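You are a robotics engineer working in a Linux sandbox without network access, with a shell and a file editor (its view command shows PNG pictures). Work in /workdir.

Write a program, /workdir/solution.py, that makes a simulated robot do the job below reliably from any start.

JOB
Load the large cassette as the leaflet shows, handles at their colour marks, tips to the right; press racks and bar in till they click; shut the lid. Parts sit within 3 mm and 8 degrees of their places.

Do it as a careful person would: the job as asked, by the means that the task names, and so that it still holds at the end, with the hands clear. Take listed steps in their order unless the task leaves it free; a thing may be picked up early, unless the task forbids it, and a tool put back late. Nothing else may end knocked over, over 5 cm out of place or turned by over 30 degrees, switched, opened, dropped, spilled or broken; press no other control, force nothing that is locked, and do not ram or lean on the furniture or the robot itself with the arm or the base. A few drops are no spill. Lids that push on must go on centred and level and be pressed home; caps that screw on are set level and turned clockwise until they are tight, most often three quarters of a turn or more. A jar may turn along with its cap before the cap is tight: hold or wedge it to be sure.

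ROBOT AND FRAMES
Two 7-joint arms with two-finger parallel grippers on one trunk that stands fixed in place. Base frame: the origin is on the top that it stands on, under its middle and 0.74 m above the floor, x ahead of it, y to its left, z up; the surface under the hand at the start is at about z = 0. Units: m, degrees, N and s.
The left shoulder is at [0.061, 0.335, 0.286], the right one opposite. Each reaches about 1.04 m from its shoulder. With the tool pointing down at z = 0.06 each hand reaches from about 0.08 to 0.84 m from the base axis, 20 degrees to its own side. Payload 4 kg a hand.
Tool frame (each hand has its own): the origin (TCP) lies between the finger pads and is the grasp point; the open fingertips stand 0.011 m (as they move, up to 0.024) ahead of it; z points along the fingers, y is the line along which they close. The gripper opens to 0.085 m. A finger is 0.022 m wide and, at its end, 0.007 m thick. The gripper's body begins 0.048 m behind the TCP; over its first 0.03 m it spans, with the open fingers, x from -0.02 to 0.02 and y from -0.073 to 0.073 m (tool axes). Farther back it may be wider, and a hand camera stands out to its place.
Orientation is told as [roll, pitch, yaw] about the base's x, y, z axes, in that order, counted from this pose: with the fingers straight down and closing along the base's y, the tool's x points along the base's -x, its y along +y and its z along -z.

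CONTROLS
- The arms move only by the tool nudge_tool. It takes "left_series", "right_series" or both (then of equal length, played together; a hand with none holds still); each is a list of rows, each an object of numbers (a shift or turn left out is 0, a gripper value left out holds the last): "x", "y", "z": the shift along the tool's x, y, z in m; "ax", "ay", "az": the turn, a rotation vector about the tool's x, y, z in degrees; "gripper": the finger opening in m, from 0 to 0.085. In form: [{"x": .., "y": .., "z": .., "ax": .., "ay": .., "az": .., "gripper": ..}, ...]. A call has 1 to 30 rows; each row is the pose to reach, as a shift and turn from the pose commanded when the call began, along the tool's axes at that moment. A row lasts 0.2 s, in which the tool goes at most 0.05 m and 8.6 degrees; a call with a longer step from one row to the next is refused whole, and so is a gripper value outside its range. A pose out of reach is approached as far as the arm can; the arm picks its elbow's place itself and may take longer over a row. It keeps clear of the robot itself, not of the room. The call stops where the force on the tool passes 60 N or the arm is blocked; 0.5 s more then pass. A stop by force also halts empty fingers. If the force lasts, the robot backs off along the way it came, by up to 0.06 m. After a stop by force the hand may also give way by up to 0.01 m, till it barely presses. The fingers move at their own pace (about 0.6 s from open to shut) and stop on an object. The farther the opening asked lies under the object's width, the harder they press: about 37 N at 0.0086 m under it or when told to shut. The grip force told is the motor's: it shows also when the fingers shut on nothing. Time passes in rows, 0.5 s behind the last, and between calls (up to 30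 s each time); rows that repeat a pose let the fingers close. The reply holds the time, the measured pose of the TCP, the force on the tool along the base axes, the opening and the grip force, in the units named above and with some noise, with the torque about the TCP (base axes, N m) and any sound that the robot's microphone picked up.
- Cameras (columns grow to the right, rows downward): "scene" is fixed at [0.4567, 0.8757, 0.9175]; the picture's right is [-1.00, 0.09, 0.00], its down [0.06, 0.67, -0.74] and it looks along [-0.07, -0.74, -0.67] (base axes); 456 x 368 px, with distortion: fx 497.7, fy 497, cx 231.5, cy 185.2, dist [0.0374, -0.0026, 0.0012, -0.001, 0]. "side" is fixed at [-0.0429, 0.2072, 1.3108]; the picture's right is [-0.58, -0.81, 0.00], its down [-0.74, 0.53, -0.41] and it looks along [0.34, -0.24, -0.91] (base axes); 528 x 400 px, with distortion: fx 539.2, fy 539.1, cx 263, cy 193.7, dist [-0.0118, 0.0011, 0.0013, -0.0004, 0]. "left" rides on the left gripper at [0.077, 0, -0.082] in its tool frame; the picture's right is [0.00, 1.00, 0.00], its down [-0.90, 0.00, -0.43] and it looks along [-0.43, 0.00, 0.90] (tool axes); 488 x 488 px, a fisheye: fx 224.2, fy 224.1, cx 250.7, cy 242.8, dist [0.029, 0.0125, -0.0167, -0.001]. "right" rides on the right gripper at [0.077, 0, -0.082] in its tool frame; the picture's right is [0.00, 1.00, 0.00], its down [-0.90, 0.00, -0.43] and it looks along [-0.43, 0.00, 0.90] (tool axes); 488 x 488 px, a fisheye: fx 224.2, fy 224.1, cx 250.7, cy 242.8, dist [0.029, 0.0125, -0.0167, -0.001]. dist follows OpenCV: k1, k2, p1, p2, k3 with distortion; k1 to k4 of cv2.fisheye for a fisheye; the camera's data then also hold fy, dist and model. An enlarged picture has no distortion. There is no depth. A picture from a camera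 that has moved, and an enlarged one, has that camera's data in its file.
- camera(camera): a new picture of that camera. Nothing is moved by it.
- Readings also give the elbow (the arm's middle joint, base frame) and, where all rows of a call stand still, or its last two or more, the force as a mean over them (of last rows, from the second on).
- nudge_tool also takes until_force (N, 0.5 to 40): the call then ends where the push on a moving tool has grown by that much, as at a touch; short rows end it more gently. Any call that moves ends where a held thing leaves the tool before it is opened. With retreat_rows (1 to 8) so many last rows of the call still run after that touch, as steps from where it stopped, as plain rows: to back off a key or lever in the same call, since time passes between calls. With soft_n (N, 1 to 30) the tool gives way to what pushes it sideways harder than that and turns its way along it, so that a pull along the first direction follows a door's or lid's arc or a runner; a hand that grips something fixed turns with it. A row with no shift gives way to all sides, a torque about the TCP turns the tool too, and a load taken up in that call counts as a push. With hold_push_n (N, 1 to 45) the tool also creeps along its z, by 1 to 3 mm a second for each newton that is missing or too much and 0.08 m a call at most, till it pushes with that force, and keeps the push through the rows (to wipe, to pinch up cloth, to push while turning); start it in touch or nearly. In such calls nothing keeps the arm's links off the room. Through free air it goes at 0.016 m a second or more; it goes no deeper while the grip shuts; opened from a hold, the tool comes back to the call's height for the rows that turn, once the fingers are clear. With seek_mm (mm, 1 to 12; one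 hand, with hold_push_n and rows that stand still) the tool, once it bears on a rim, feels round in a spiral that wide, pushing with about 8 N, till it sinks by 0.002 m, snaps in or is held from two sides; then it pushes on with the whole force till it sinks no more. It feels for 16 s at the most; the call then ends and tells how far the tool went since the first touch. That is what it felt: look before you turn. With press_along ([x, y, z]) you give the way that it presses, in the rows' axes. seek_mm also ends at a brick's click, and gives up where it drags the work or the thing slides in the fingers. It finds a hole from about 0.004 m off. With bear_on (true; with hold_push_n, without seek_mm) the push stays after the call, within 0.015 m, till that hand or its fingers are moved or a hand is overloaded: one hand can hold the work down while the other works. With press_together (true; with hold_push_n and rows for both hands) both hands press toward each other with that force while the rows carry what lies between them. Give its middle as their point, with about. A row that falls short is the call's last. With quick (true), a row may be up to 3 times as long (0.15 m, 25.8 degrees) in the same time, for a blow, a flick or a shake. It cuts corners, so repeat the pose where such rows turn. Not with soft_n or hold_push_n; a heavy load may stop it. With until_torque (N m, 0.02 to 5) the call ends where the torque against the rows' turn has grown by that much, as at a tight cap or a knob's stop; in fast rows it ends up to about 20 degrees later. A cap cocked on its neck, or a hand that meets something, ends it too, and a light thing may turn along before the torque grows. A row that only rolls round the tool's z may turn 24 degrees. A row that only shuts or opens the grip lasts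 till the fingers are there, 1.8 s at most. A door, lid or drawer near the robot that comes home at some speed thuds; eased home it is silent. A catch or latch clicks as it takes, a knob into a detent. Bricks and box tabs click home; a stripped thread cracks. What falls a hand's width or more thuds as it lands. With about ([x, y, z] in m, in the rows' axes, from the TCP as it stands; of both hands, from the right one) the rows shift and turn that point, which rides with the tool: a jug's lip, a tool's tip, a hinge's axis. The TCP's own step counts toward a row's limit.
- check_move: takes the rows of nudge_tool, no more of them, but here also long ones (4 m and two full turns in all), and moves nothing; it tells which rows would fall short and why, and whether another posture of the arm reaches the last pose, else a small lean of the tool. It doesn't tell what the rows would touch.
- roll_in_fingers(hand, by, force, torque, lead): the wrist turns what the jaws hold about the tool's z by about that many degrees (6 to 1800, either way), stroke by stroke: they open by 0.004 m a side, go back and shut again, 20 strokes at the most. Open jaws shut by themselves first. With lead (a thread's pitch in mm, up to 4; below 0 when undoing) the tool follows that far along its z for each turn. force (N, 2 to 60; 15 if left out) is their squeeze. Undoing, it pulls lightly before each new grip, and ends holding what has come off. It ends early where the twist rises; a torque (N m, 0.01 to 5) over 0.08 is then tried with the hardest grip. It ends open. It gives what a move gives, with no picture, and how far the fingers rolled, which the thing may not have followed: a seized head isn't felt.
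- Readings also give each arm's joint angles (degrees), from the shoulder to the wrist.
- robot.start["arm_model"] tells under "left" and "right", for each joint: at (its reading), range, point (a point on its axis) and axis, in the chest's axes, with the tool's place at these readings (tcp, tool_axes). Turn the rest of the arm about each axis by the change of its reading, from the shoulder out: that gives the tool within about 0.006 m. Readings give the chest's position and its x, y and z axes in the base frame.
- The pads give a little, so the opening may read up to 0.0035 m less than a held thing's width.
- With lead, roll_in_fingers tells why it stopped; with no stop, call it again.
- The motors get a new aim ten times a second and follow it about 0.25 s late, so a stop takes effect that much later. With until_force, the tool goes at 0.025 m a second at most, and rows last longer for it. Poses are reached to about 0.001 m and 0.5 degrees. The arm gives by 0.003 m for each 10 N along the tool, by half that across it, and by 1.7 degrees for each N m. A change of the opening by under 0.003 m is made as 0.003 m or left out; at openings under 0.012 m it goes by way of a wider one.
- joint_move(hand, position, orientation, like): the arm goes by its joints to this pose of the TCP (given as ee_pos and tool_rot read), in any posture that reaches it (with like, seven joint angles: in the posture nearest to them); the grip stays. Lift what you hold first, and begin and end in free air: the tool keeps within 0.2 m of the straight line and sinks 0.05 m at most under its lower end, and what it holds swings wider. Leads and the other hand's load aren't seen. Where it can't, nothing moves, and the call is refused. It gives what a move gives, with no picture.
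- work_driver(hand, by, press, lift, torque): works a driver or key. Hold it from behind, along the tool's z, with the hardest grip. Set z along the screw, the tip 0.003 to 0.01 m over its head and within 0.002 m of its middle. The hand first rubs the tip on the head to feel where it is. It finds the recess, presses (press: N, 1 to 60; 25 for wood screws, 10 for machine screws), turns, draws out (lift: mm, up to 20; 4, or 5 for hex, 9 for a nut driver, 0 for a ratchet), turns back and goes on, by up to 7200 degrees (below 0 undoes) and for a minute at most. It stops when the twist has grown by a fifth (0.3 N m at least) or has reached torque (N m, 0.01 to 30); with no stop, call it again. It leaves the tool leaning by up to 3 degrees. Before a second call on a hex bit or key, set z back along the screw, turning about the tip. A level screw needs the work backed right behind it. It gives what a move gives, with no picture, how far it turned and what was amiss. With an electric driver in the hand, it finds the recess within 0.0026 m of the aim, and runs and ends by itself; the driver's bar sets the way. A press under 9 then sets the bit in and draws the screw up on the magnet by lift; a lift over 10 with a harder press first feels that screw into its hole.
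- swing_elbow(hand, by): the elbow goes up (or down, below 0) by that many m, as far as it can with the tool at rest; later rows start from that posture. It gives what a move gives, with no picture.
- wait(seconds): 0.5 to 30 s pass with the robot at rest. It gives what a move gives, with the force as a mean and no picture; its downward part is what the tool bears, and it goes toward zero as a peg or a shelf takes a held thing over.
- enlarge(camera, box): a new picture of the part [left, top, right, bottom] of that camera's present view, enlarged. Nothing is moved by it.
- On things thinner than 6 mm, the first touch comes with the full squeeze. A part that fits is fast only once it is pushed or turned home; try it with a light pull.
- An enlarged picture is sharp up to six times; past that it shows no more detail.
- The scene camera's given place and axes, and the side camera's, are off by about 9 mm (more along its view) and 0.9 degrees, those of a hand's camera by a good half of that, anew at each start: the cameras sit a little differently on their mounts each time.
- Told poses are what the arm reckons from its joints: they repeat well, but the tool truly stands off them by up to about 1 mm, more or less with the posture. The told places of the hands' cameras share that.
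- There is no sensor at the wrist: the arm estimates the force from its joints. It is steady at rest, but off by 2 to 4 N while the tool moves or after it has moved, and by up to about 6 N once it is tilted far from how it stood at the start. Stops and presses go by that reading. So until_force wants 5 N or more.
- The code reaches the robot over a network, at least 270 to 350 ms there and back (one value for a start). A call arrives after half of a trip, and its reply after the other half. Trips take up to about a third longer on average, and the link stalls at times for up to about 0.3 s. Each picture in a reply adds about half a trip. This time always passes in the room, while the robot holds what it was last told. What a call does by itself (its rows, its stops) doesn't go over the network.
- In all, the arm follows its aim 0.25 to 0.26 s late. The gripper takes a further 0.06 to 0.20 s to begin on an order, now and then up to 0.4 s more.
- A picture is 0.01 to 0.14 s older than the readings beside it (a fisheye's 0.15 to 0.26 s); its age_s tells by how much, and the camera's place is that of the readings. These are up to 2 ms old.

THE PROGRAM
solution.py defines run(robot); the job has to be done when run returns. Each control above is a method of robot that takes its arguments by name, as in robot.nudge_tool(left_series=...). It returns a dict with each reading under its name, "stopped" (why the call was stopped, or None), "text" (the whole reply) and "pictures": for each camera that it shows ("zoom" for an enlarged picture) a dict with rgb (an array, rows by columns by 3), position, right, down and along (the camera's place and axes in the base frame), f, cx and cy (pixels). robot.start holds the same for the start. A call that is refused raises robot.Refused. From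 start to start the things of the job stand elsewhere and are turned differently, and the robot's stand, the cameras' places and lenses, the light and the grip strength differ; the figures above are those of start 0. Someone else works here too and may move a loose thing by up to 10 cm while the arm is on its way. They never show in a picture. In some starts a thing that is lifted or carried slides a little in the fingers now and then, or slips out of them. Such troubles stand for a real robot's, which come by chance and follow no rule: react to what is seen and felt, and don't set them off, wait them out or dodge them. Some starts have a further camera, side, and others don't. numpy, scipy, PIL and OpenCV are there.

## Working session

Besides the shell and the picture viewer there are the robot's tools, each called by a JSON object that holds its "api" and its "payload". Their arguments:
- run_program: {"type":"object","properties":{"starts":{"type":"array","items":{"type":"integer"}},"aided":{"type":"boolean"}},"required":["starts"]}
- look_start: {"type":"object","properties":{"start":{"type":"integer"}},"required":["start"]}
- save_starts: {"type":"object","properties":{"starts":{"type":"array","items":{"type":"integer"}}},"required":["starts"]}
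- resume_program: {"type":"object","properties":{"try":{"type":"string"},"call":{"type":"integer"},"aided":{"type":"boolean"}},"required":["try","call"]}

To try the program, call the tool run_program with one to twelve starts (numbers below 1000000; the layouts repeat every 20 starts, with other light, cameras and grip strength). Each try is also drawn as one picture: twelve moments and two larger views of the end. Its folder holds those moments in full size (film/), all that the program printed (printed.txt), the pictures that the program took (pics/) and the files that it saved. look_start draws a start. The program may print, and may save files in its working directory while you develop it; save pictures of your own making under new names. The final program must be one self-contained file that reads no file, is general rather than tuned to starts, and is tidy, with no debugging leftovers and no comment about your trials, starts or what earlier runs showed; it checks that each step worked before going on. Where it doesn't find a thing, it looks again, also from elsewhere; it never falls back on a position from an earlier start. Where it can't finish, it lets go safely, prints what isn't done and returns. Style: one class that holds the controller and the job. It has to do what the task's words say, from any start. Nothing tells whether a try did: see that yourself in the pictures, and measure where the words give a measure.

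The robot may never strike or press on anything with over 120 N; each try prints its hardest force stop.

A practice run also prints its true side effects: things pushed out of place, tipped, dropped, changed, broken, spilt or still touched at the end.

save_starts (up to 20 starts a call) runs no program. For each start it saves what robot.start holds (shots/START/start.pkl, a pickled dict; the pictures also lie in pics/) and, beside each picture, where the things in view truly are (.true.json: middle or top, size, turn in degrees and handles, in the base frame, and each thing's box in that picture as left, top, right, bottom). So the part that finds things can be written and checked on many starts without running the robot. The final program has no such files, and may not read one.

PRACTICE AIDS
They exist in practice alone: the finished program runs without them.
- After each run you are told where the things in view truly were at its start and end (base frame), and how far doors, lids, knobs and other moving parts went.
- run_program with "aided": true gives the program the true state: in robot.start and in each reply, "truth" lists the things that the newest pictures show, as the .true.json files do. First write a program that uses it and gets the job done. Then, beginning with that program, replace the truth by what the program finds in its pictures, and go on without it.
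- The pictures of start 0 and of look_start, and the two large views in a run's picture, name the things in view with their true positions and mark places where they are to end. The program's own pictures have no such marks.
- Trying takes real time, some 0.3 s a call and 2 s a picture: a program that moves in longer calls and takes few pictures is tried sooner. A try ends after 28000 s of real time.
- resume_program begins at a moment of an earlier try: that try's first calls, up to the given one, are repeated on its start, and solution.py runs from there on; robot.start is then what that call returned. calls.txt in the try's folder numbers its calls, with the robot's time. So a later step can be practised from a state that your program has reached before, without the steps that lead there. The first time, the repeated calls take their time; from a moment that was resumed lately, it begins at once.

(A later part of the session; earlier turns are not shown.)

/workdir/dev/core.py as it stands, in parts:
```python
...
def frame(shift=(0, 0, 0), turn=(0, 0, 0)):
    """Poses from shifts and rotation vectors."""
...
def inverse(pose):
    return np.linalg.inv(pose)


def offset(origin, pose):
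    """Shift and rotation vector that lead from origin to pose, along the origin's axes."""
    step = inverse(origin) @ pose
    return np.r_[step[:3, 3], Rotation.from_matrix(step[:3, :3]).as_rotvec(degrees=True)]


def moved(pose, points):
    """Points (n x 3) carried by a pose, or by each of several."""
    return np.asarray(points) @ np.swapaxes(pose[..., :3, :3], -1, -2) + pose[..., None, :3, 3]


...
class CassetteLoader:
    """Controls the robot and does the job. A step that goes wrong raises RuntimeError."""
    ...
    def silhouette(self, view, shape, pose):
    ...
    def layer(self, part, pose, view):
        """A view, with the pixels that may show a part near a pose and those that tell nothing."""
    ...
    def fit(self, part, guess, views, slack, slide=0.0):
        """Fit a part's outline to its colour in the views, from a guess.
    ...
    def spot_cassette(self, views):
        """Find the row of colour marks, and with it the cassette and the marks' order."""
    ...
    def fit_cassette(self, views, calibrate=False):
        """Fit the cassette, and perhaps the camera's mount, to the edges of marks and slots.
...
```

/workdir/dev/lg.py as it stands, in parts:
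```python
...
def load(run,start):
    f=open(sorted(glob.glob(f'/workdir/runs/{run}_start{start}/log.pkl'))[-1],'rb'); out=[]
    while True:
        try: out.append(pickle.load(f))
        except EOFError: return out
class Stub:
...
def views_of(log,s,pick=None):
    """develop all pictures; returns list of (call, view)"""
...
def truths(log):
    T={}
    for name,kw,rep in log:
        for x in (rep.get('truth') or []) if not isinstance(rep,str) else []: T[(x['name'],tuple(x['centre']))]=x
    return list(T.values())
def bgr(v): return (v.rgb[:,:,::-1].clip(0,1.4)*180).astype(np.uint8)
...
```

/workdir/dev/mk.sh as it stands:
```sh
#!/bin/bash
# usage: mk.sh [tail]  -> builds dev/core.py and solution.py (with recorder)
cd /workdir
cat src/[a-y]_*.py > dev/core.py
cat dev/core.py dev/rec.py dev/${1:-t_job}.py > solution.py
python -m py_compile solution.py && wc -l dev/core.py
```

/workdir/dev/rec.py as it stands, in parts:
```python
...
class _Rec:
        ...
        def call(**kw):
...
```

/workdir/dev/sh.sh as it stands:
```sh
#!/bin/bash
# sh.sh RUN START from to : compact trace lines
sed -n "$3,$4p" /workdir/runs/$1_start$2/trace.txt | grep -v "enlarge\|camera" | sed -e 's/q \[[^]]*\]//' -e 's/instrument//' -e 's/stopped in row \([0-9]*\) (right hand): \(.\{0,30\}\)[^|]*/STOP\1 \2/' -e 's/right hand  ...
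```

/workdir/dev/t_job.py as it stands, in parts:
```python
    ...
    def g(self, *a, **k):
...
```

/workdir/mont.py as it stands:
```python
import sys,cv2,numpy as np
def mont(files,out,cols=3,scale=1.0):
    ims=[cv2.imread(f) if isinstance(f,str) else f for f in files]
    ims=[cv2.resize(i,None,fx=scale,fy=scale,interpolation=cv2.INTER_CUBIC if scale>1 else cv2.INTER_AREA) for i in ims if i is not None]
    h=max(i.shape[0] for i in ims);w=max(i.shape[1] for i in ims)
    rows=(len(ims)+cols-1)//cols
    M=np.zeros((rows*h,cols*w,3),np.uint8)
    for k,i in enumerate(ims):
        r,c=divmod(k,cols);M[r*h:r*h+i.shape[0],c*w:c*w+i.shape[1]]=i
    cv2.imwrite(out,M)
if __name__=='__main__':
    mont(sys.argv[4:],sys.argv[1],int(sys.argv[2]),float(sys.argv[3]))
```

```bash
cd /workdir/dev; cat lg.py; cat mv.py; ls ../runs/013_start8 ; ls ../runs/013_start8/pics | head -5; cat ../runs/013_start8/printed.txt | head -20
```

```text
import pickle,glob,sys,time
from core import *
np.set_printoptions(precision=4,suppress=True,linewidth=200)
sys.path.insert(0,'/workdir')
from mont import mont
def load(run,start):
    f=open(sorted(glob.glob(f'/workdir/runs/{run}_start{start}/log.pkl'))[-1],'rb'); out=[]
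    while True:
        try: out.append(pickle.load(f))
        except EOFError: return out
class Stub:
    def __init__(s,start): s.start=start
def views_of(log,s,pick=None):
    """develop all pictures; returns list of (call, view)"""
    out=[]
    for n,(name,kw,rep) in enumerate(log):
        if isinstance(rep,str): continue
        if 'right_ee_pos' in rep: s.reading=rep
        if name in('camera','enlarge') and (pick is None or n in pick):
            v=s.develop(list(rep['pictures'].values())[0]); v.truth=rep.get('truth'); v.n=n; v.reading=s.reading; out.append(v)
    return out
def truths(log):
    T={}
    for name,kw,rep in log:
        for x in (rep.get('truth') or []) if not isinstance(rep,str) else []: T[(x['name'],tuple(x['centre']))]=x
    return list(T.values())
def bgr(v): return (v.rgb[:,:,::-1].clip(0,1.4)*180).astype(np.uint8)
COL=dict(red=(0,0,255),orange=(0,140,255),yellow=(0,255,255),green=(0,200,0),teal=(200,200,0),blue=(255,50,0),purple=(255,0,200),black=(0,0,0))
def labels(v):
    im=np.full(v.rgb.shape,160,np.uint8); im[v.table]=(225,255,225)
    for k,m in v.masks.items(): im[m]=COL[k]
    im[v.blind]=im[v.blind]//2+np.array([60,30,60],np.uint8)
    return im
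# mv.py RUN START : when did things (other than the held part) move
from lg import *
log=load(sys.argv[1],sys.argv[2])
last={}
for n,(name,kw,rep) in enumerate(log):
    if isinstance(rep,str): continue
    for t in rep.get('truth') or []:
        k=t['name']
        if not k.startswith(('large steel','instrument rest','red waste','leaflet')): continue
        c=np.array(t['centre'])
        if k in last and length(c-last[k][1])>0.0015: print(k,'#%d..%d'%(last[k][0],n),np.round((c-last[k][1])*1000),t['yaw']); last[k]=[n,c]
        last.setdefault(k,[n,c])[0]=n
calls.txt
film
film.png
log.pkl
pics
printed.txt
solution.py
trace.txt
000_left.json
000_left.png
000_right.json
000_right.png
000_scene.json
Traceback (most recent call last):
  File "solution.py", line 1547, in run
    s.do_job()
    ~~~~~~~~^^
  File "solution.py", line 1486, in do_job
    self.persist(self.load, count)
    ~~~~~~~~~~~~^^^^^^^^^^^^^^^^^^
  File "solution.py", line 1481, in persist
    raise RuntimeError("too many setbacks")
RuntimeError: too many setbacks
```

```bash
cd /workdir/dev; cat > tk.py <<'E'
# tk.py RUN START from to word : truth of things in the cassette frame
from lg import *
log=load(sys.argv[1],sys.argv[2]); a,b=int(sys.argv[3]),int(sys.argv[4]); word=sys.argv[5]
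last=None
for n,(name,kw,rep) in enumerate(log):
    if isinstance(rep,str) or not a<=n<=b: continue
    T=rep.get('truth') or []
    for t in T:
        if word in t['name']:
            line=str({k:v for k,v in t.items() if k not in('box','boxes','in_picture')})
            if line!=last: print(n,line[:330])
            last=line
E
python3 tk.py 013 8 50 80 rack; python3 tk.py 013 8 50 80 "large steel"
```

```text
50 {'name': 'notched rack', 'centre': [0.222, -0.116, 0.016], 'size': [0.012, 0.156, 0.018], 'yaw': 6.0, 'tilt': 0, 'foot_top_z': [0.007, 0.025]}
50 {'name': 'notched rack', 'centre': [0.368, -0.092, 0.006], 'size': [0.012, 0.156, 0.018], 'yaw': 143.0, 'tilt': 90, 'foot_top_z': [0.0, 0.012]}
51 {'name': 'notched rack', 'centre': [0.222, -0.116, 0.016], 'size': [0.012, 0.156, 0.018], 'yaw': 6.0, 'tilt': 0, 'foot_top_z': [0.007, 0.025]}
51 {'name': 'notched rack', 'centre': [0.368, -0.092, 0.006], 'size': [0.012, 0.156, 0.018], 'yaw': 143.0, 'tilt': 90, 'foot_top_z': [0.0, 0.012]}
52 {'name': 'notched rack', 'centre': [0.222, -0.116, 0.016], 'size': [0.012, 0.156, 0.018], 'yaw': 6.0, 'tilt': 0, 'foot_top_z': [0.007, 0.025]}
52 {'name': 'notched rack', 'centre': [0.368, -0.092, 0.006], 'size': [0.012, 0.156, 0.018], 'yaw': 143.0, 'tilt': 90, 'foot_top_z': [0.0, 0.012]}
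53 {'name': 'notched rack', 'centre': [0.222, -0.116, 0.016], 'size': [0.012, 0.156, 0.018], 'yaw': 6.0, 'tilt': 0, 'foot_top_z': [0.007, 0.025]}
53 {'name': 'notched rack', 'centre': [0.368, -0.092, 0.006], 'size': [0.012, 0.156, 0.018], 'yaw': 143.0, 'tilt': 90, 'foot_top_z': [0.0, 0.012]}
54 {'name': 'notched rack', 'centre': [0.222, -0.116, 0.016], 'size': [0.012, 0.156, 0.018], 'yaw': 6.0, 'tilt': 0, 'foot_top_z': [0.007, 0.025]}
54 {'name': 'notched rack', 'centre': [0.368, -0.092, 0.006], 'size': [0.012, 0.156, 0.018], 'yaw': 143.0, 'tilt': 90, 'foot_top_z': [0.0, 0.012]}
55 {'name': 'notched rack', 'centre': [0.222, -0.116, 0.016], 'size': [0.012, 0.156, 0.018], 'yaw': 6.0, 'tilt': 0, 'foot_top_z': [0.007, 0.025]}
55 {'name': 'notched rack', 'centre': [0.368, -0.092, 0.006], 'size': [0.012, 0.156, 0.018], 'yaw': 143.0, 'tilt': 90, 'foot_top_z': [0.0, 0.012]}
56 {'name': 'notched rack', 'centre': [0.222, -0.116, 0.016], 'size': [0.012, 0.156, 0.018], 'yaw': 6.0, 'tilt': 0, 'foot_top_z': [0.007, 0.025]}
56 {'name': 'notched rack', 'centre': [0.368, -0.092, 0.006], 'size': [0.012, 0.156, 0.018], 'yaw': 143.0, 'tilt': 90, 'foot_top_z': [0.0, 0.012]}
57 {'name': 'notched rack', 'centre': [0.222, -0.116, 0.016], 'size': [0.012, 0.156, 0.018], 'yaw': 6.0, 'tilt': 0, 'foot_top_z': [0.007, 0.025]}
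57 {'name': 'notched rack', 'centre': [0.368, -0.092, 0.006], 'size': [0.012, 0.156, 0.018], 'yaw': 143.0, 'tilt': 90, 'foot_top_z': [0.0, 0.012]}
58 {'name': 'notched rack', 'centre': [0.222, -0.116, 0.016], 'size': [0.012, 0.156, 0.018], 'yaw': 6.0, 'tilt': 0, 'foot_top_z': [0.007, 0.025]}
58 {'name': 'notched rack', 'centre': [0.368, -0.092, 0.006], 'size': [0.012, 0.156, 0.018], 'yaw': 143.0, 'tilt': 90, 'foot_top_z': [0.0, 0.012]}
59 {'name': 'notched rack', 'centre': [0.222, -0.116, 0.016], 'size': [0.012, 0.156, 0.018], 'yaw': 6.0, 'tilt': 0, 'foot_top_z': [0.007, 0.025]}
59 {'name': 'notched rack', 'centre': [0.368, -0.092, 0.006], 'size': [0.012, 0.156, 0.018], 'yaw': 143.0, 'tilt': 90, 'foot_top_z': [0.0, 0.012]}
60 {'name': 'notched rack', 'centre': [0.222, -0.116, 0.016], 'size': [0.012, 0.156, 0.018], 'yaw': 6.0, 'tilt': 0, 'foot_top_z': [0.007, 0.025]}
60 {'name': 'notched rack', 'centre': [0.368, -0.092, 0.006], 'size': [0.012, 0.156, 0.018], 'yaw': 143.0, 'tilt': 90, 'foot_top_z': [0.0, 0.012]}
61 {'name': 'notched rack', 'centre': [0.221, -0.116, 0.016], 'size': [0.012, 0.156, 0.018], 'yaw': 6.0, 'tilt': 0, 'foot_top_z': [0.007, 0.025]}
61 {'name': 'notched rack', 'centre': [0.368, -0.092, 0.006], 'size': [0.012, 0.156, 0.018], 'yaw': 143.0, 'tilt': 90, 'foot_top_z': [0.0, 0.012]}
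62 {'name': 'notched rack', 'centre': [0.221, -0.116, 0.016], 'size': [0.012, 0.156, 0.018], 'yaw': 6.0, 'tilt': 3, 'foot_top_z': [0.006, 0.027]}
62 {'name': 'notched rack', 'centre': [0.368, -0.092, 0.006], 'size': [0.012, 0.156, 0.018], 'yaw': 143.0, 'tilt': 90, 'foot_top_z': [0.0, 0.012]}
63 {'name': 'notched rack', 'centre': [0.222, -0.116, 0.016], 'size': [0.012, 0.156, 0.018], 'yaw': 6.0, 'tilt': 7, 'foot_top_z': [0.006, 0.026]}
63 {'name': 'notched rack', 'centre': [0.368, -0.092, 0.006], 'size': [0.012, 0.156, 0.018], 'yaw': 143.0, 'tilt': 90, 'foot_top_z': [0.0, 0.012]}
64 {'name': 'notched rack', 'centre': [0.222, -0.116, 0.016], 'size': [0.012, 0.156, 0.018], 'yaw': 6.0, 'tilt': 12, 'foot_top_z': [0.006, 0.026]}
64 {'name': 'notched rack', 'centre': [0.368, -0.092, 0.006], 'size': [0.012, 0.156, 0.018], 'yaw': 143.0, 'tilt': 90, 'foot_top_z': [0.0, 0.012]}
65 {'name': 'notched rack', 'centre': [0.222, -0.116, 0.016], 'size': [0.012, 0.156, 0.018], 'yaw': 6.0, 'tilt': 12, 'foot_top_z': [0.006, 0.026]}
65 {'name': 'notched rack', 'centre': [0.368, -0.092, 0.006], 'size': [0.012, 0.156, 0.018], 'yaw': 143.0, 'tilt': 90, 'foot_top_z': [0.0, 0.012]}
66 {'name': 'notched rack', 'centre': [0.222, -0.116, 0.016], 'size': [0.012, 0.156, 0.018], 'yaw': 6.0, 'tilt': 12, 'foot_top_z': [0.006, 0.026]}
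66 {'name': 'notched rack', 'centre': [0.368, -0.092, 0.006], 'size': [0.012, 0.156, 0.018], 'yaw': 143.0, 'tilt': 90, 'foot_top_z': [0.0, 0.012]}
67 {'name': 'notched rack', 'centre': [0.222, -0.116, 0.016], 'size': [0.012, 0.156, 0.018], 'yaw': 6.0, 'tilt': 12, 'foot_top_z': [0.006, 0.026]}
67 {'name': 'notched rack', 'centre': [0.368, -0.092, 0.006], 'size': [0.012, 0.156, 0.018], 'yaw': 143.0, 'tilt': 90, 'foot_top_z': [0.0, 0.012]}
68 {'name': 'notched rack', 'centre': [0.223, -0.116, 0.016], 'size': [0.012, 0.156, 0.018], 'yaw': 6.0, 'tilt': 13, 'foot_top_z': [0.006, 0.026]}
68 {'name': 'notched rack', 'centre': [0.368, -0.092, 0.006], 'size': [0.012, 0.156, 0.018], 'yaw': 143.0, 'tilt': 90, 'foot_top_z': [0.0, 0.012]}
69 {'name': 'notched rack', 'centre': [0.223, -0.116, 0.016], 'size': [0.012, 0.156, 0.018], 'yaw': 6.0, 'tilt': 13, 'foot_top_z': [0.006, 0.026]}
69 {'name': 'notched rack', 'centre': [0.368, -0.092, 0.006], 'size': [0.012, 0.156, 0.018], 'yaw': 143.0, 'tilt': 90, 'foot_top_z': [0.0, 0.012]}
70 {'name': 'notched rack', 'centre': [0.223, -0.116, 0.016], 'size': [0.012, 0.156, 0.018], 'yaw': 6.0, 'tilt': 13, 'foot_top_z': [0.006, 0.026]}
70 {'name': 'notched rack', 'centre': [0.368, -0.092, 0.006], 'size': [0.012, 0.156, 0.018], 'yaw': 143.0, 'tilt': 90, 'foot_top_z': [0.0, 0.012]}
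71 {'name': 'notched rack', 'centre': [0.223, -0.116, 0.016], 'size': [0.012, 0.156, 0.018], 'yaw': 6.0, 'tilt': 13, 'foot_top_z': [0.006, 0.026]}
71 {'name': 'notched rack', 'centre': [0.368, -0.092, 0.006], 'size': [0.012, 0.156, 0.018], 'yaw': 143.0, 'tilt': 90, 'foot_top_z': [0.0, 0.012]}
72 {'name': 'notched rack', 'centre': [0.222, -0.116, 0.017], 'size': [0.012, 0.156, 0.018], 'yaw': 6.0, 'tilt': 6, 'foot_top_z': [0.006, 0.027]}
72 {'name': 'notched rack', 'centre': [0.368, -0.092, 0.006], 'size': [0.012, 0.156, 0.018], 'yaw': 143.0, 'tilt': 90, 'foot_top_z': [0.0, 0.012]}
73 {'name': 'notched rack', 'centre': [0.221, -0.116, 0.016], 'size': [0.012, 0.156, 0.018], 'yaw': 7.0, 'tilt': 0, 'foot_top_z': [0.007, 0.025]}
73 {'name': 'notched rack', 'centre': [0.368, -0.092, 0.006], 'size': [0.012, 0.156, 0.018], 'yaw': 143.0, 'tilt': 90, 'foot_top_z': [0.0, 0.012]}
74 {'name': 'notched rack', 'centre': [0.221, -0.116, 0.016], 'size': [0.012, 0.156, 0.018], 'yaw': 7.0, 'tilt': 0, 'foot_top_z': [0.007, 0.025]}
74 {'name': 'notched rack', 'centre': [0.368, -0.092, 0.006], 'size': [0.012, 0.156, 0.018], 'yaw': 143.0, 'tilt': 90, 'foot_top_z': [0.0, 0.012]}
75 {'name': 'notched rack', 'centre': [0.221, -0.116, 0.016], 'size': [0.012, 0.156, 0.018], 'yaw': 7.0, 'tilt': 0, 'foot_top_z': [0.007, 0.025]}
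75 {'name': 'notched rack', 'centre': [0.368, -0.092, 0.006], 'size': [0.012, 0.156, 0.018], 'yaw': 143.0, 'tilt': 90, 'foot_top_z': [0.0, 0.012]}
76 {'name': 'notched rack', 'centre': [0.221, -0.116, 0.016], 'size': [0.012, 0.156, 0.018], 'yaw': 7.0, 'tilt': 0, 'foot_top_z': [0.007, 0.025]}
76 {'name': 'notched rack', 'centre': [0.368, -0.092, 0.006], 'size': [0.012, 0.156, 0.018], 'yaw': 143.0, 'tilt': 90, 'foot_top_z': [0.0, 0.012]}
77 {'name': 'notched rack', 'centre': [0.221, -0.116, 0.016], 'size': [0.012, 0.156, 0.018], 'yaw': 7.0, 'tilt': 0, 'foot_top_z': [0.007, 0.025]}
77 {'name': 'notched rack', 'centre': [0.368, -0.092, 0.006], 'size': [0.012, 0.156, 0.018], 'yaw': 143.0, 'tilt': 90, 'foot_top_z': [0.0, 0.012]}
78 {'name': 'notched rack', 'centre': [0.221, -0.116, 0.016], 'size': [0.012, 0.156, 0.018], 'yaw': 7.0, 'tilt': 0, 'foot_top_z': [0.007, 0.025]}
78 {'name': 'notched rack', 'centre': [0.368, -0.092, 0.006], 'size': [0.012, 0.156, 0.018], 'yaw': 143.0, 'tilt': 90, 'foot_top_z': [0.0, 0.012]}
79 {'name': 'notched rack', 'centre': [0.221, -0.116, 0.016], 'size': [0.012, 0.156, 0.018], 'yaw': 7.0, 'tilt': 0, 'foot_top_z': [0.007, 0.025]}
79 {'name': 'notched rack', 'centre': [0.368, -0.092, 0.006], 'size': [0.012, 0.156, 0.018], 'yaw': 143.0, 'tilt': 90, 'foot_top_z': [0.0, 0.012]}
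80 {'name': 'notched rack', 'centre': [0.221, -0.116, 0.016], 'size': [0.012, 0.156, 0.018], 'yaw': 7.0, 'tilt': 0, 'foot_top_z': [0.007, 0.025]}
80 {'name': 'notched rack', 'centre': [0.368, -0.092, 0.006], 'size': [0.012, 0.156, 0.018], 'yaw': 143.0, 'tilt': 90, 'foot_top_z': [0.0, 0.012]}
50 {'name': 'large steel cassette', 'centre': [0.185, -0.12, 0.018], 'size': [0.204, 0.18, 0.035], 'yaw': 6.0, 'tilt': 0, 'foot_top_z': [0.0, 0.035]}
```

```bash
cd /workdir/dev; cat > tk.py <<'E'
# tk.py RUN START from to word : truth of things (compact, only changes)
from lg import *
log=load(sys.argv[1],sys.argv[2]); a,b=int(sys.argv[3]),int(sys.argv[4]); word=sys.argv[5]
last=set(); cas=None
for n,(name,kw,rep) in enumerate(log):
    if isinstance(rep,str): continue
    T=rep.get('truth') or []
    for t in T:
        if t['name'].startswith('large steel') and 'cassette' in t['name'] and t['size'][0]>0.2 and t['size'][2]>0.03: cas=frame((*t['centre'][:2],0),t['yaw']*Z)
    if not a<=n<=b: continue
    now=set()
    for t in T:
        if word in t['name']:
            key=(t['name'],tuple(t['centre']),t['yaw'],t['tilt']); now.add(key)
            if key not in last: print(n,t['name'][:18],t['centre'],t['yaw'],t['tilt'],'cas',None if cas is None else np.round(moved(inverse(cas),[t['centre']])[0]*1000,1))
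    last|=now
E
for r in 010_start0 012_start2 013_start0 013_start1; do echo $r; grep -E -B1 "heard" ../runs/$r/trace.txt | grep -o "F \[[^]]*\]\|heard.*" | tr '\n' ' '; echo; grep -E "plan (first|second|hold)" ../runs/$r/trace.txt | grep -v "seat=None" | grep -o "g=P.*"; done; grep -n -E ">> (advance|pick|insert|set_a|press)|!!|in_place" ../runs/013_start0/trace.txt | sed -e 's/instrument//' -e 's/P([^)]*)//' | cut -c1-120 | sed -n '28,75p'
```

```text
010_start0
F [-1.4, 0.9, 8.8] F [-2.5, 0.8, 12.1] heard: snap F [-1.0, -0.3, 24.3] F [-3.2, 0.5, 29.9] heard: snap 
g=P(0.0000 0.0000 0.0223 y180.0 p0.0 r180.0)  
g=P(0.0000 0.0000 0.0223 y180.0 p0.0 r180.0)  
g=P(0.0000 0.0000 0.0223 y180.0 p0.0 r180.0)  
g=P(0.0208 0.0000 0.0238 y180.0 p-10.0 r180.0)  
012_start2
F [-0.9, -3.0, 28.4] F [-2.8, -3.4, 30.5] heard: snap F [0.7, 0.2, 14.5] F [0.6, -0.4, 21.6] heard: snap F [0.8, -2.1, 14.9] F [0.0, -2.1, 18.4] heard: snap F [-1.4, -2.0, 15.5] F [-1.8, -1.3, 15.2] heard: click 
g=P(0.0000 0.0000 0.0223 y180.0 p0.0 r180.0)  
g=P(-0.0208 0.0000 0.0238 y-0.0 p-10.0 r180.0)  
g=P(0.0418 0.0000 0.0228 y180.0 p-20.0 r180.0)  
g=P(0.0208 0.0000 0.0210 y180.0 p-10.0 r180.0)  
013_start0
F [-1.1, -1.1, 8.2] F [-2.8, -1.6, 11.3] heard: snap F [-3.0, -0.3, 16.9] F [-3.6, -1.8, 20.6] heard: snap 
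g=P(0.0000 0.0000 0.0223 y180.0 p0.0 r180.0)  
g=P(0.0208 0.0000 0.0238 y180.0 p-10.0 r180.0)  
g=P(0.0042 0.0000 0.0238 y180.0 p10.0 r180.0)  
013_start1
F [-2.0, 1.0, 10.1] F [-3.0, 0.8, 12.9] heard: snap F [-3.1, -1.0, 14.9] F [-4.0, -1.6, 17.7] heard: snap F [-4.3, -0.9, 22.4] F [-5.8, -1.5, 24.5] heard: snap F [-2.0, 0.1, 10.6] F [-2.0, 0.0, 11.0] heard: click 
g=P(0.0000 0.0000 0.0223 y180.0 p0.0 r180.0)  
g=P(0.0000 0.0000 0.0223 y180.0 p0.0 r180.0)  
g=P(0.0208 0.0000 0.0220 y180.0 p-10.0 r180.0)  
222:>> pick [second rack ]
231:>> insert []
259:   in_place second rack  -> True [[-0.5, 0.2, 0.0, 0.0, 0.0, -0.1]] 
260:>> advance [black  ]
274:   in_place black   -> False [] 
276:>> pick [black  ]
284:>> insert []
308:   in_place black   -> True [[-0.1, 0.1, 0.0, 0.0, -0.0, 0.1]] 
309:>> advance [blue  ]
322:   in_place blue   -> False [] 
324:>> pick [blue  ]
333:>> set_aside []
346:>> advance [blue  ]
358:   in_place blue   -> False [] 
360:>> pick [blue  ]
368:>> insert []
392:   in_place blue   -> True [[-0.3, 0.3, 0.0, -0.0, -0.0, -0.1]] 
394:   in_place black   -> False [[-0.7, 1.9, 4.4, 0.0, -0.2, 0.0]] 
395:>> advance [black  ]
404:   in_place black   -> True [[0.6, -0.4, -0.0, 0.0, 0.0, -0.5]] 
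405:>> advance [yellow  ]
416:   in_place yellow   -> False [] 
418:>> pick [yellow  ]
427:>> insert []
450:   in_place blue   -> True [[-0.3, 0.4, 0.0, -0.0, -0.0, -0.0]] 
452:   in_place yellow   -> True [[-0.3, -0.2, 0.0, 0.0, -0.0, 0.1]] 
454:   in_place black   -> True [[0.1, -0.1, 0.0, 0.0, -0.0, 0.1]] 
455:>> advance [red  ]
465:   in_place red   -> False [] 
467:>> pick [red  ]
478:>> set_aside []
492:>> advance [red  ]
504:   in_place red   -> False [] 
506:>> pick [red  ]
514:>> insert []
538:   in_place blue   -> True [[-0.1, 0.4, 0.0, -0.0, -0.0, -0.0]] 
540:   in_place yellow   -> True [[-0.4, -0.3, -0.0, -0.0, 0.0, 0.1]] 
542:   in_place red   -> True [[1.6, -0.1, 0.0, 0.0, 0.0, -0.0]] 
544:   in_place black   -> True [[-0.1, -0.2, 0.0, 0.0, -0.0, 0.1]] 
545:>> advance [green  ]
555:   in_place green   -> False [] 
557:>> pick [green  ]
565:>> insert []
591:   in_place blue   -> True [[-0.3, 0.5, -0.0, -0.0, 0.0, 0.1]] 
593:   in_place yellow   -> True [[0.9, 0.0, -0.0, -0.0, 0.0, 0.1]] 
595:   in_place red   -> False [[3.0, 0.2, -0.0, 0.0, 0.0, -0.0]] 
597:   in_place green   -> True [[1.3, 0.7, -0.0, -0.0, 0.0, 0.2]] 
599:   in_place black   -> False [[-0.4, -1.5, -4.2, 0.0, 0.2, -0.0]] 
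```

```bash
cd /workdir/dev; grep -n -E ">> (advance|pick|insert|set_a|press)|!!|in_place.*False \[\[" ../runs/013_start0/trace.txt | sed -e 's/instrument//' -e 's/P([^)]*)//' -e 's/in_place//' | cut -c1-90 | awk -F: '$1>595' | head -60; wc -l ../runs/013_start0/trace.txt
```

```text
599:    black   -> False [[-0.4, -1.5, -4.2, 0.0, 0.2, -0.0]] 
600:>> advance [red  ]
608:    red   -> False [[2.6, 1.1, -0.0, 0.0, 0.0, -0.2]] 
610:>> pick [red  ]
618:>> insert []
645:    red   -> False [[7.0, 0.5, 0.0, 0.0, 0.0, -0.1]] 
650:>> advance [red  ]
659:    red   -> False [[6.9, 0.6, -0.0, 0.0, 0.0, -0.2]] 
661:>> pick [red  ]
669:>> insert []
697:    red   -> False [[8.6, 0.3, 0.0, 0.0, 0.0, -0.3]] 
702:>> advance [red  ]
711:    red   -> False [[8.9, 0.5, 0.0, 0.0, 0.0, -0.2]] 
713:>> pick [red  ]
721:>> insert []
748:    red   -> False [[7.3, 0.1, 0.0, 0.0, 0.0, -0.2]] 
753:>> advance [red  ]
762:    red   -> False [[6.9, 0.6, 0.0, 0.0, 0.0, -0.2]] 
764:>> pick [red  ]
772:>> insert []
800:    red   -> False [[7.6, 0.4, 0.0, -0.0, 0.0, 0.1]] 
805:>> advance [red  ]
814:    red   -> False [[8.0, 0.8, 0.0, 0.0, 0.0, -0.1]] 
816:>> pick [red  ]
824:>> insert []
851:    red   -> False [[7.0, 0.5, 0.0, -0.0, 0.0, 0.0]] 
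856:>> advance [red  ]
865:    red   -> False [[7.2, 0.5, -0.0, 0.0, 0.0, -0.1]] 
867:>> pick [red  ]
876:>> insert []
903:    red   -> False [[7.5, 0.2, 0.0, -0.0, 0.0, 0.0]] 
908:>> advance [red  ]
917:    red   -> False [[7.0, 0.8, -0.0, 0.0, 0.0, -0.2]] 
919:>> pick [red  ]
927:>> insert []
955:    red   -> False [[8.3, 0.5, 0.0, 0.0, 0.0, -0.0]] 
960:>> advance [red  ]
969:    red   -> False [[8.5, 0.7, 0.0, 0.0, 0.0, -0.1]] 
971:>> pick [red  ]
979:>> insert []
1006:    red   -> False [[4.8, 0.4, 0.0, 0.0, 0.0, -0.3]] 
1011:>> advance [red  ]
1020:    red   -> False [[5.0, 0.5, 0.0, 0.0, 0.0, -0.3]] 
1022:>> pick [red  ]
1031:>> insert []
1058:    red   -> False [[7.2, 0.4, 0.0, 0.0, 0.0, -0.2]] 
1063:>> advance [red  ]
1072:    red   -> False [[6.9, 0.6, -0.0, 0.0, 0.0, -0.4]] 
1074:>> pick [red  ]
1082:>> insert []
1106:    blue   -> False [[-1.4, -0.3, 3.5, 0.0, -0.4, 0.1]] 
1110:    red   -> False [[6.9, 0.0, 0.0, 0.0, -0.0, 0.1]] 
1114:    black   -> False [[-0.2, 1.0, 4.2, 0.0, 0.6, -0.0]] 
1115:>> advance [black  ]
1125:>> advance [blue  ]
1135:>> advance [red  ]
1144:    red   -> False [[5.7, 0.7, 0.0, 0.0, -0.0, 0.2]] 
1146:>> pick [red  ]
1155:>> insert []
1182:    red   -> False [[7.1, 0.5, 0.0, 0.0, 0.0, -0.1]] 
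1257 ../runs/013_start0/trace.txt
```

```bash
cd /workdir/dev; ./sh.sh 013 0 660 697 200; python3 - <<'E'
from lg import *
log=load('013',0)
print({t['name'] for t in truths(log)})
E
```

```text
   plan red  P(0.3151 -0.1620 0.0190 y3.6 p-0.0 r0.0) -> plan c=8.0 seat=P(-0.0150 0.0125 0.0190 y0.0 p0.0 r0.0) roll=0 g=P(0.0070 0.0000 0.0213 y-0.0 p-30.0 r180.0)  
>> pick [red  P(0.3151 -0.1620 0.0190 y3.6 p-0.0 r0.0)]
#373 t=700 [0.352,-0.1595,0.092] [-0.2,-30.3,-176.4] F [0.5,2.4,-0.2] g 0.0144  
#374 t=702 [0.3518,-0.1595,0.0918] [-0.2,-30.2,-176.3] F [0.5,2.2,-0.3] g 0.0216  
#376 t=704 [0.3384,-0.1613,0.0667] [-0.1,-29.8,-176.3] F [0.5,0.8,-0.1] g 0.0216  
#377 t=707 [0.3248,-0.1622,0.0421] [-0.3,-29.7,-176.3] F [2.1,-0.2,6.0] g 0.0216  
#378 t=708 [0.3239,-0.1623,0.0404] [0.3,-30.3,-176.5] F [2.3,-0.9,2.7] g 0.0096  
#379 t=710 [0.3437,-0.1617,0.0875] [-0.3,-29.7,-176.3] F [0.9,-0.9,-0.1] g 0.0096  
>> insert []
#380 t=711 [0.316,-0.1825,0.0996] [-0.2,-29.8,-176.2] F [-0.7,1.7,-1.2] g 0.0096  
   check_grasp  -> . in tool P(0.0025 -0.0003 -0.0269 y-180.0 p30.9 r-0.0) ov=0.75/1.00
   fit_cassette  -> 0.804 P(0.3254 -0.1751 0.0000 y3.8 p0.0 r0.0) 
#382 t=714 [0.3268,-0.1728,0.0642] [0.1,-31.3,-176.0] F [-0.6,0.5,-1.0] g 0.0096  
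   check_grasp  -> . in tool P(0.0026 0.0001 -0.0265 y-179.9 p32.7 r-0.0) ov=0.73/1.00
   fit_cassette  -> 0.794 P(0.3254 -0.1750 0.0000 y3.7 p0.0 r0.0) 
#384 t=716 [0.3253,-0.162,0.0601] [-0.1,-32.8,-176.4] F [-0.5,1.1,-1.3] g 0.0096  
#385 t=718 [0.3266,-0.1626,0.0403] [-0.1,-32.7,-176.3] F [-1.6,1.0,2.1] g 0.0096  
#386 t=719 [0.3268,-0.1627,0.0403] [-0.1,-32.7,-176.4] F [-0.5,0.9,0.0] g 0.0144  
#387 t=721 [0.3373,-0.1614,0.0567] [-0.2,-32.7,-176.3] F [-0.3,1.2,-0.7] g 0.0144  
#388 t=722 [0.3536,-0.1609,0.0819] [-0.2,-32.6,-176.4] F [0.2,-1.0,-2.1] g 0.0144  
>> review []
>> find_cassette []
#389 t=725 [0.3387,-0.2077,0.1382] [-10.8,-10.8,-129.6] F [0.4,0.1,-1.9] g 0.0144  
#390 swing t=727 [0.3388,-0.2078,0.1383] [-10.9,-10.8,-129.4] F [0.1,-0.2,-0.8] g 0.0144  oor
#391 t=729 [0.3261,-0.251,0.1865] [0.1,0.1,-90.1] F [-1.0,0.7,-0.5] g 0.0144  
#393 t=732 [0.2588,-0.1245,0.2537] [0.0,-0.3,-149.9] F [0.1,1.0,0.6] g 0.0144  
   fit_cassette  -> 0.911 P(0.3240 -0.1746 0.0000 y3.7 p0.0 r0.0) 
   measure blue  P(0.3048 -0.1128 0.0190 y3.7 p0.0 r-0.0) -> True  ov=0.92/0.90
   in_place blue  P(0.3048 -0.1128 0.0190 y3.7 p0.0 r-0.0) -> True [[-0.2,0.4,0.0,-0.0,-0.0,-0.0]] 
   measure yellow  P(0.3062 -0.1385 0.0190 y3.8 p0.0 r0.0) -> True  ov=0.90/0.90
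   in_place yellow  P(0.3062 -0.1385 0.0190 y3.8 p0.0 r0.0) -> True [[-0.4,-0.4,0.0,0.0,-0.0,0.0]] 
   measure red  P(0.3168 -0.1622 0.0190 y3.5 p-0.0 r0.0) -> True  ov=0.92/0.95
   in_place red  P(0.3168 -0.1622 0.0190 y3.5 p-0.0 r0.0) -> False [[8.6,0.3,0.0,0.0,0.0,-0.3]] 
{'green trap lid', 'blue mirror', 'large steel cassette', 'large cassette lid', 'red scaler', 'clogged strainer', 'purple burnisher', 'green plugger', 'black spatula', 'ultraviolet cabinet door', 'orange holding bar', 'suction trap', 'yellow probe', 'notched rack', 'instrument rest', 'ultraviolet cabinet', 'mouth prop', 'red waste tray', 'leaflet', 'cheek retractor'}
```

```bash
cd /workdir/dev; python3 tk.py 013 0 280 400 red\ sc | cut -c1-110 | awk 'NR<60'
```

```text
280 red scaler [0.154, 0.122, 0.064] 105.0 15 cas [-147.9  308.1   64. ]
281 red scaler [0.154, 0.122, 0.065] 105.0 15 cas [-147.9  308.1   65. ]
282 red scaler [0.154, 0.122, 0.065] 106.0 15 cas [-147.9  308.1   65. ]
283 red scaler [0.154, 0.121, 0.019] 105.0 14 cas [-147.9  307.1   19. ]
284 red scaler [0.154, 0.122, 0.006] 106.0 14 cas [-147.9  308.1    6. ]
285 red scaler [0.154, 0.122, 0.005] 106.0 15 cas [-147.9  308.1    5. ]
299 red scaler [0.153, 0.122, 0.005] 106.0 15 cas [-148.9  308.1    5. ]
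300 red scaler [0.153, 0.13, 0.057] 105.0 15 cas [-148.3  316.1   57. ]
301 red scaler [0.164, -0.035, 0.228] 87.0 16 cas [-148.8  150.8  228. ]
302 red scaler [0.202, -0.062, 0.226] 22.0 15 cas [-112.8  121.2  226. ]
303 red scaler [0.324, -0.182, 0.079] 4.0 15 cas [ 0.5 -7.1 79. ]
304 red scaler [0.324, -0.182, 0.08] 4.0 15 cas [ 0.5 -7.1 80. ]
305 red scaler [0.325, -0.172, 0.044] 4.0 15 cas [ 2.2  2.9 44. ]
307 red scaler [0.325, -0.162, 0.042] 4.0 15 cas [ 2.9 12.8 42. ]
308 red scaler [0.325, -0.163, 0.021] 4.0 15 cas [ 2.8 11.8 21. ]
309 red scaler [0.325, -0.163, 0.019] 4.0 15 cas [ 2.8 11.8 19. ]
354 red scaler [0.346, -0.161, 0.066] 4.0 16 cas [23.9 12.4 66. ]
355 red scaler [0.326, -0.182, 0.079] 4.0 15 cas [ 2.5 -7.2 79. ]
357 red scaler [0.335, -0.172, 0.044] 4.0 15 cas [12.2  2.2 44. ]
359 red scaler [0.329, -0.162, 0.04] 4.0 15 cas [ 6.9 12.5 40. ]
360 red scaler [0.33, -0.162, 0.019] 4.0 15 cas [ 7.9 12.5 19. ]
378 red scaler [0.33, -0.161, 0.019] 4.0 15 cas [ 8.  13.5 19. ]
379 red scaler [0.35, -0.16, 0.066] 4.0 14 cas [28.  13.1 66. ]
380 red scaler [0.323, -0.181, 0.078] 4.0 14 cas [-0.4 -6.  78. ]
382 red scaler [0.333, -0.172, 0.043] 4.0 15 cas [10.2  2.3 43. ]
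383 red scaler [0.332, -0.172, 0.043] 4.0 15 cas [ 9.2  2.4 43. ]
384 red scaler [0.331, -0.161, 0.038] 4.0 15 cas [ 9.  13.4 38. ]
385 red scaler [0.332, -0.162, 0.019] 4.0 15 cas [ 9.9 12.3 19. ]
```

```bash
cd /workdir/dev; cat pv.py; python3 pv.py 013 0 381 383
```

```text
# pv.py RUN START call call ... : picture + labels
from lg import *
log=load(sys.argv[1],sys.argv[2]); s=CassetteLoader(Stub(log[0][2]))
pick=[int(x) for x in sys.argv[3:]]
first=[n for n,e in enumerate(log) if e[0]=='camera'][:1]
V=[v for v in views_of(log,s,set(pick+first)) if v.n in pick]
mont([bgr(v) for v in V]+[labels(v) for v in V],'/workdir/v/a.png',len(V),min(0.5,1.4/len(V)))
```

View /workdir/v/a.png

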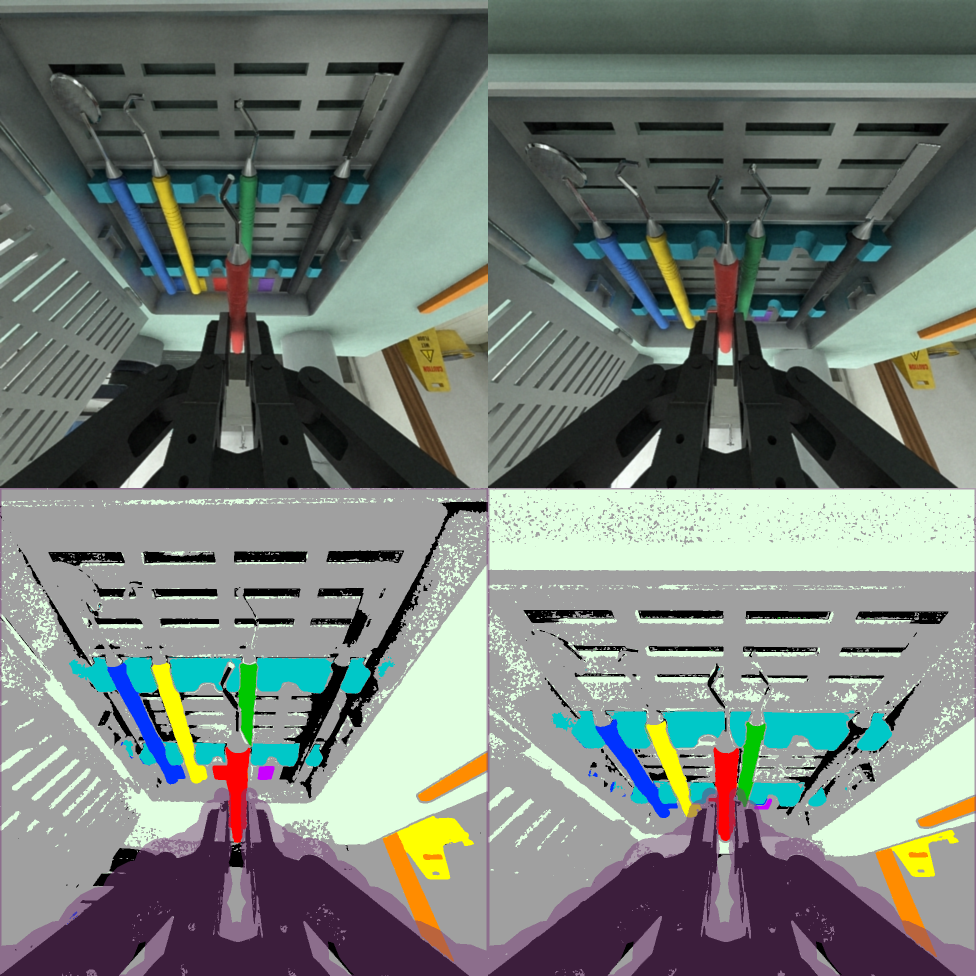

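```bash
cd /workdir/dev; cat t8.py | head -50; ls
```

```text
# t8.py RUN START : replay handle measurements (review pairs and in-hand) against truth
from lg import *
import re
run,st=sys.argv[1:3]
log=load(run,st); s=CassetteLoader(Stub(log[0][2]))
tr=open(f'/workdir/runs/{run}_start{st}/trace.txt').read().split('\n')
pics=[n for n,e in enumerate(log) if e[0] in('camera','enlarge')]
rev=[];hand=[];last=[]
for l in tr:
    m=re.match(r'#(\d+) (enlarge|camera)',l)
    if m: last.append(int(m[1]))
    if 'check_grasp' in l: hand.append(last[-1])
    if 'fit_cassette' in l and prev.startswith('#') and mode=='rev': rev.append(last[-2:])
    if l.startswith('>>'): mode='rev' if 'find_cassette' in l else ''
    prev=l
rev=rev[2:int(sys.argv[3]) if len(sys.argv)>3 else 12]; hand=hand[:34]
V={v.n:v for v in views_of(log,s,set(pics[:9]))}
L=[V[n] for n in pics[:9]]; s.spot_cassette(L[:5]); s.fit_cassette(L[5:9],True); s.fit_cassette(L[5:9],True)
def tp(v,p):
    for t in v.truth:
        if t['name'].startswith(p.colour+' ') and max(t.get('size',[0]))>0.15 and min(t['size'])<0.02:
            Lt=163 if p.colour=='blue' else 161 if p.colour=='black' else 154
            return t,(Lt/2-60)/1000
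    return None,0
for pair in rev:
    vs=views_of(log,s,set(pair)); s.fit_cassette(vs); out=''
    for p in s.instruments:
        t,o=tp(vs[0],p)
        if t is None: continue
        p.pose=true=frame(t['centre'],t['yaw']*Z)@frame(-o*X)
        if not s.in_tray(p): continue
        p.pose=true@frame((0.003,0.001,0))
        f=s.fit; ov=[]
        s.fit=lambda *a,**k:(ov.append(f(*a,**k)),ov[-1])[1]
        s.measure(p,vs); del s.fit
        e=offset(true,ov[-1][0])*1000; out+=' %s %.1f %.1f z%.1f o%.2f |'%(p.colour[:3],e[0],e[1],offset(true,ov[0][0])[2]*1000,ov[-1][1])
    print(pair[0],out)
for p in s.parts: p.pose=None
for n in hand:
    v=views_of(log,s,{n})[0]; s.reading=v.reading
    for p in s.instruments:
        t,o=tp(v,p)
        if t is None or length(np.array(t['centre'])-s.tool[:3,3])>0.07 or t['centre'][2]<0.03: continue
        true=frame(t['centre'],t['yaw']*Z)@frame(-o*X); s.held=p; p.pose=true@frame(0.003*X); s.grasp=inverse(true)@s.tool
        g=s.grasp; axes=abs(g[:3,:3]); turns=axes@(0.7,4,0.7)*(0.01,1,1)
        pose,ov,_=s.fit(p,p.pose,[v],np.r_[axes@(0.005,0.001,0.002),turns],0.008)
        print('hand',n,p.colour,'d%.0f cam x%.0f z%.0f'%(g[0,3]*1e3,*(g@s.mount)[[0,2],3]*1e3),np.round(offset(true,pose)*(1e3,1e3,1e3,1,1,1),1),'%.2f'%ov); s.held=None; p.pose=None
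cal0.py
cal1.py
cal2.py
col.py
core.py
ed.py
ex_base.py
geo.py
leaf.py
lg.py
meas.py
mk.sh
mv.py
pk.py
pv.py
rec.py
sh.sh
src_010
t.py
t0.py
t1.py
t2.py
t3.py
t4.py
t5.py
t6.py
t7.py
t8.py
t9.py
t_elbow.py
t_job.py
t_survey.py
tk.py
tr.sh
x0.npy
x1.npy
x2.npy
```

```bash
cd /workdir/dev; ./mk.sh >/dev/null; cat > t10.py <<'E'
# t10.py RUN START colour call... : draw in-hand fits of a handle
from lg import *
run,st,col=sys.argv[1:4]; calls=[int(x) for x in sys.argv[4:]]
log=load(run,st); s=CassetteLoader(Stub(log[0][2]))
pics=[n for n,e in enumerate(log) if e[0] in('camera','enlarge')]
V={v.n:v for v in views_of(log,s,set(pics[:9]))}
L=[V[n] for n in pics[:9]]; s.spot_cassette(L[:5]); s.fit_cassette(L[5:9],True); s.fit_cassette(L[5:9],True)
p=[p for p in s.instruments if p.colour==col][0]
ims=[]
for n in calls:
    v=views_of(log,s,{n})[0]; s.reading=v.reading; s.fit_cassette([v])
    t=[t for t in v.truth if t['name'].startswith(col+' ') and max(t['size'])>0.15 and min(t['size'])<0.02][0]
    o=((163 if col=='blue' else 161 if col=='black' else 154)/2-60)/1000
    true=frame(t['centre'],t['yaw']*Z)@frame(-o*X); s.held=p; p.pose=true; s.grasp=g=inverse(true)@s.tool
    axes=abs(g[:3,:3]); turns=axes@(0.7,4,0.7)*(0.01,1,1)
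    pose,ov,_=s.fit(p,p.pose,[v],np.r_[axes@(0.005,0.001,0.002),turns],0.04 if n==calls[0] else 0.008)
    print(n,np.round(offset(true,pose)*(1e3,1e3,1e3,1,1,1),1),ov)
    im=bgr(v); _,mask,blocked=s.layer(p,true,v); im[blocked]=im[blocked]//2+np.array([60,30,60],np.uint8)
    for P,c in((true,(0,255,0)),(pose,(255,255,255))):
        cs,_=cv2.findContours(s.silhouette(v,p.shape,P),cv2.RETR_LIST,cv2.CHAIN_APPROX_NONE); cv2.drawContours(im,cs,-1,c,1)
    ims.append(cv2.resize(im[430:760,340:600],None,fx=2,fy=2))
cv2.imwrite('/workdir/v/a.png',np.hstack(ims))
E
python3 t10.py 013 0 red 381 383
```

```text
381 [-8.  -0.5 -0.8 -0.  -1.4 -0.4] 0.7501478998225202
383 [-3.8 -0.5  0.  -0.  -1.3  0. ] 0.7361630516080778
```

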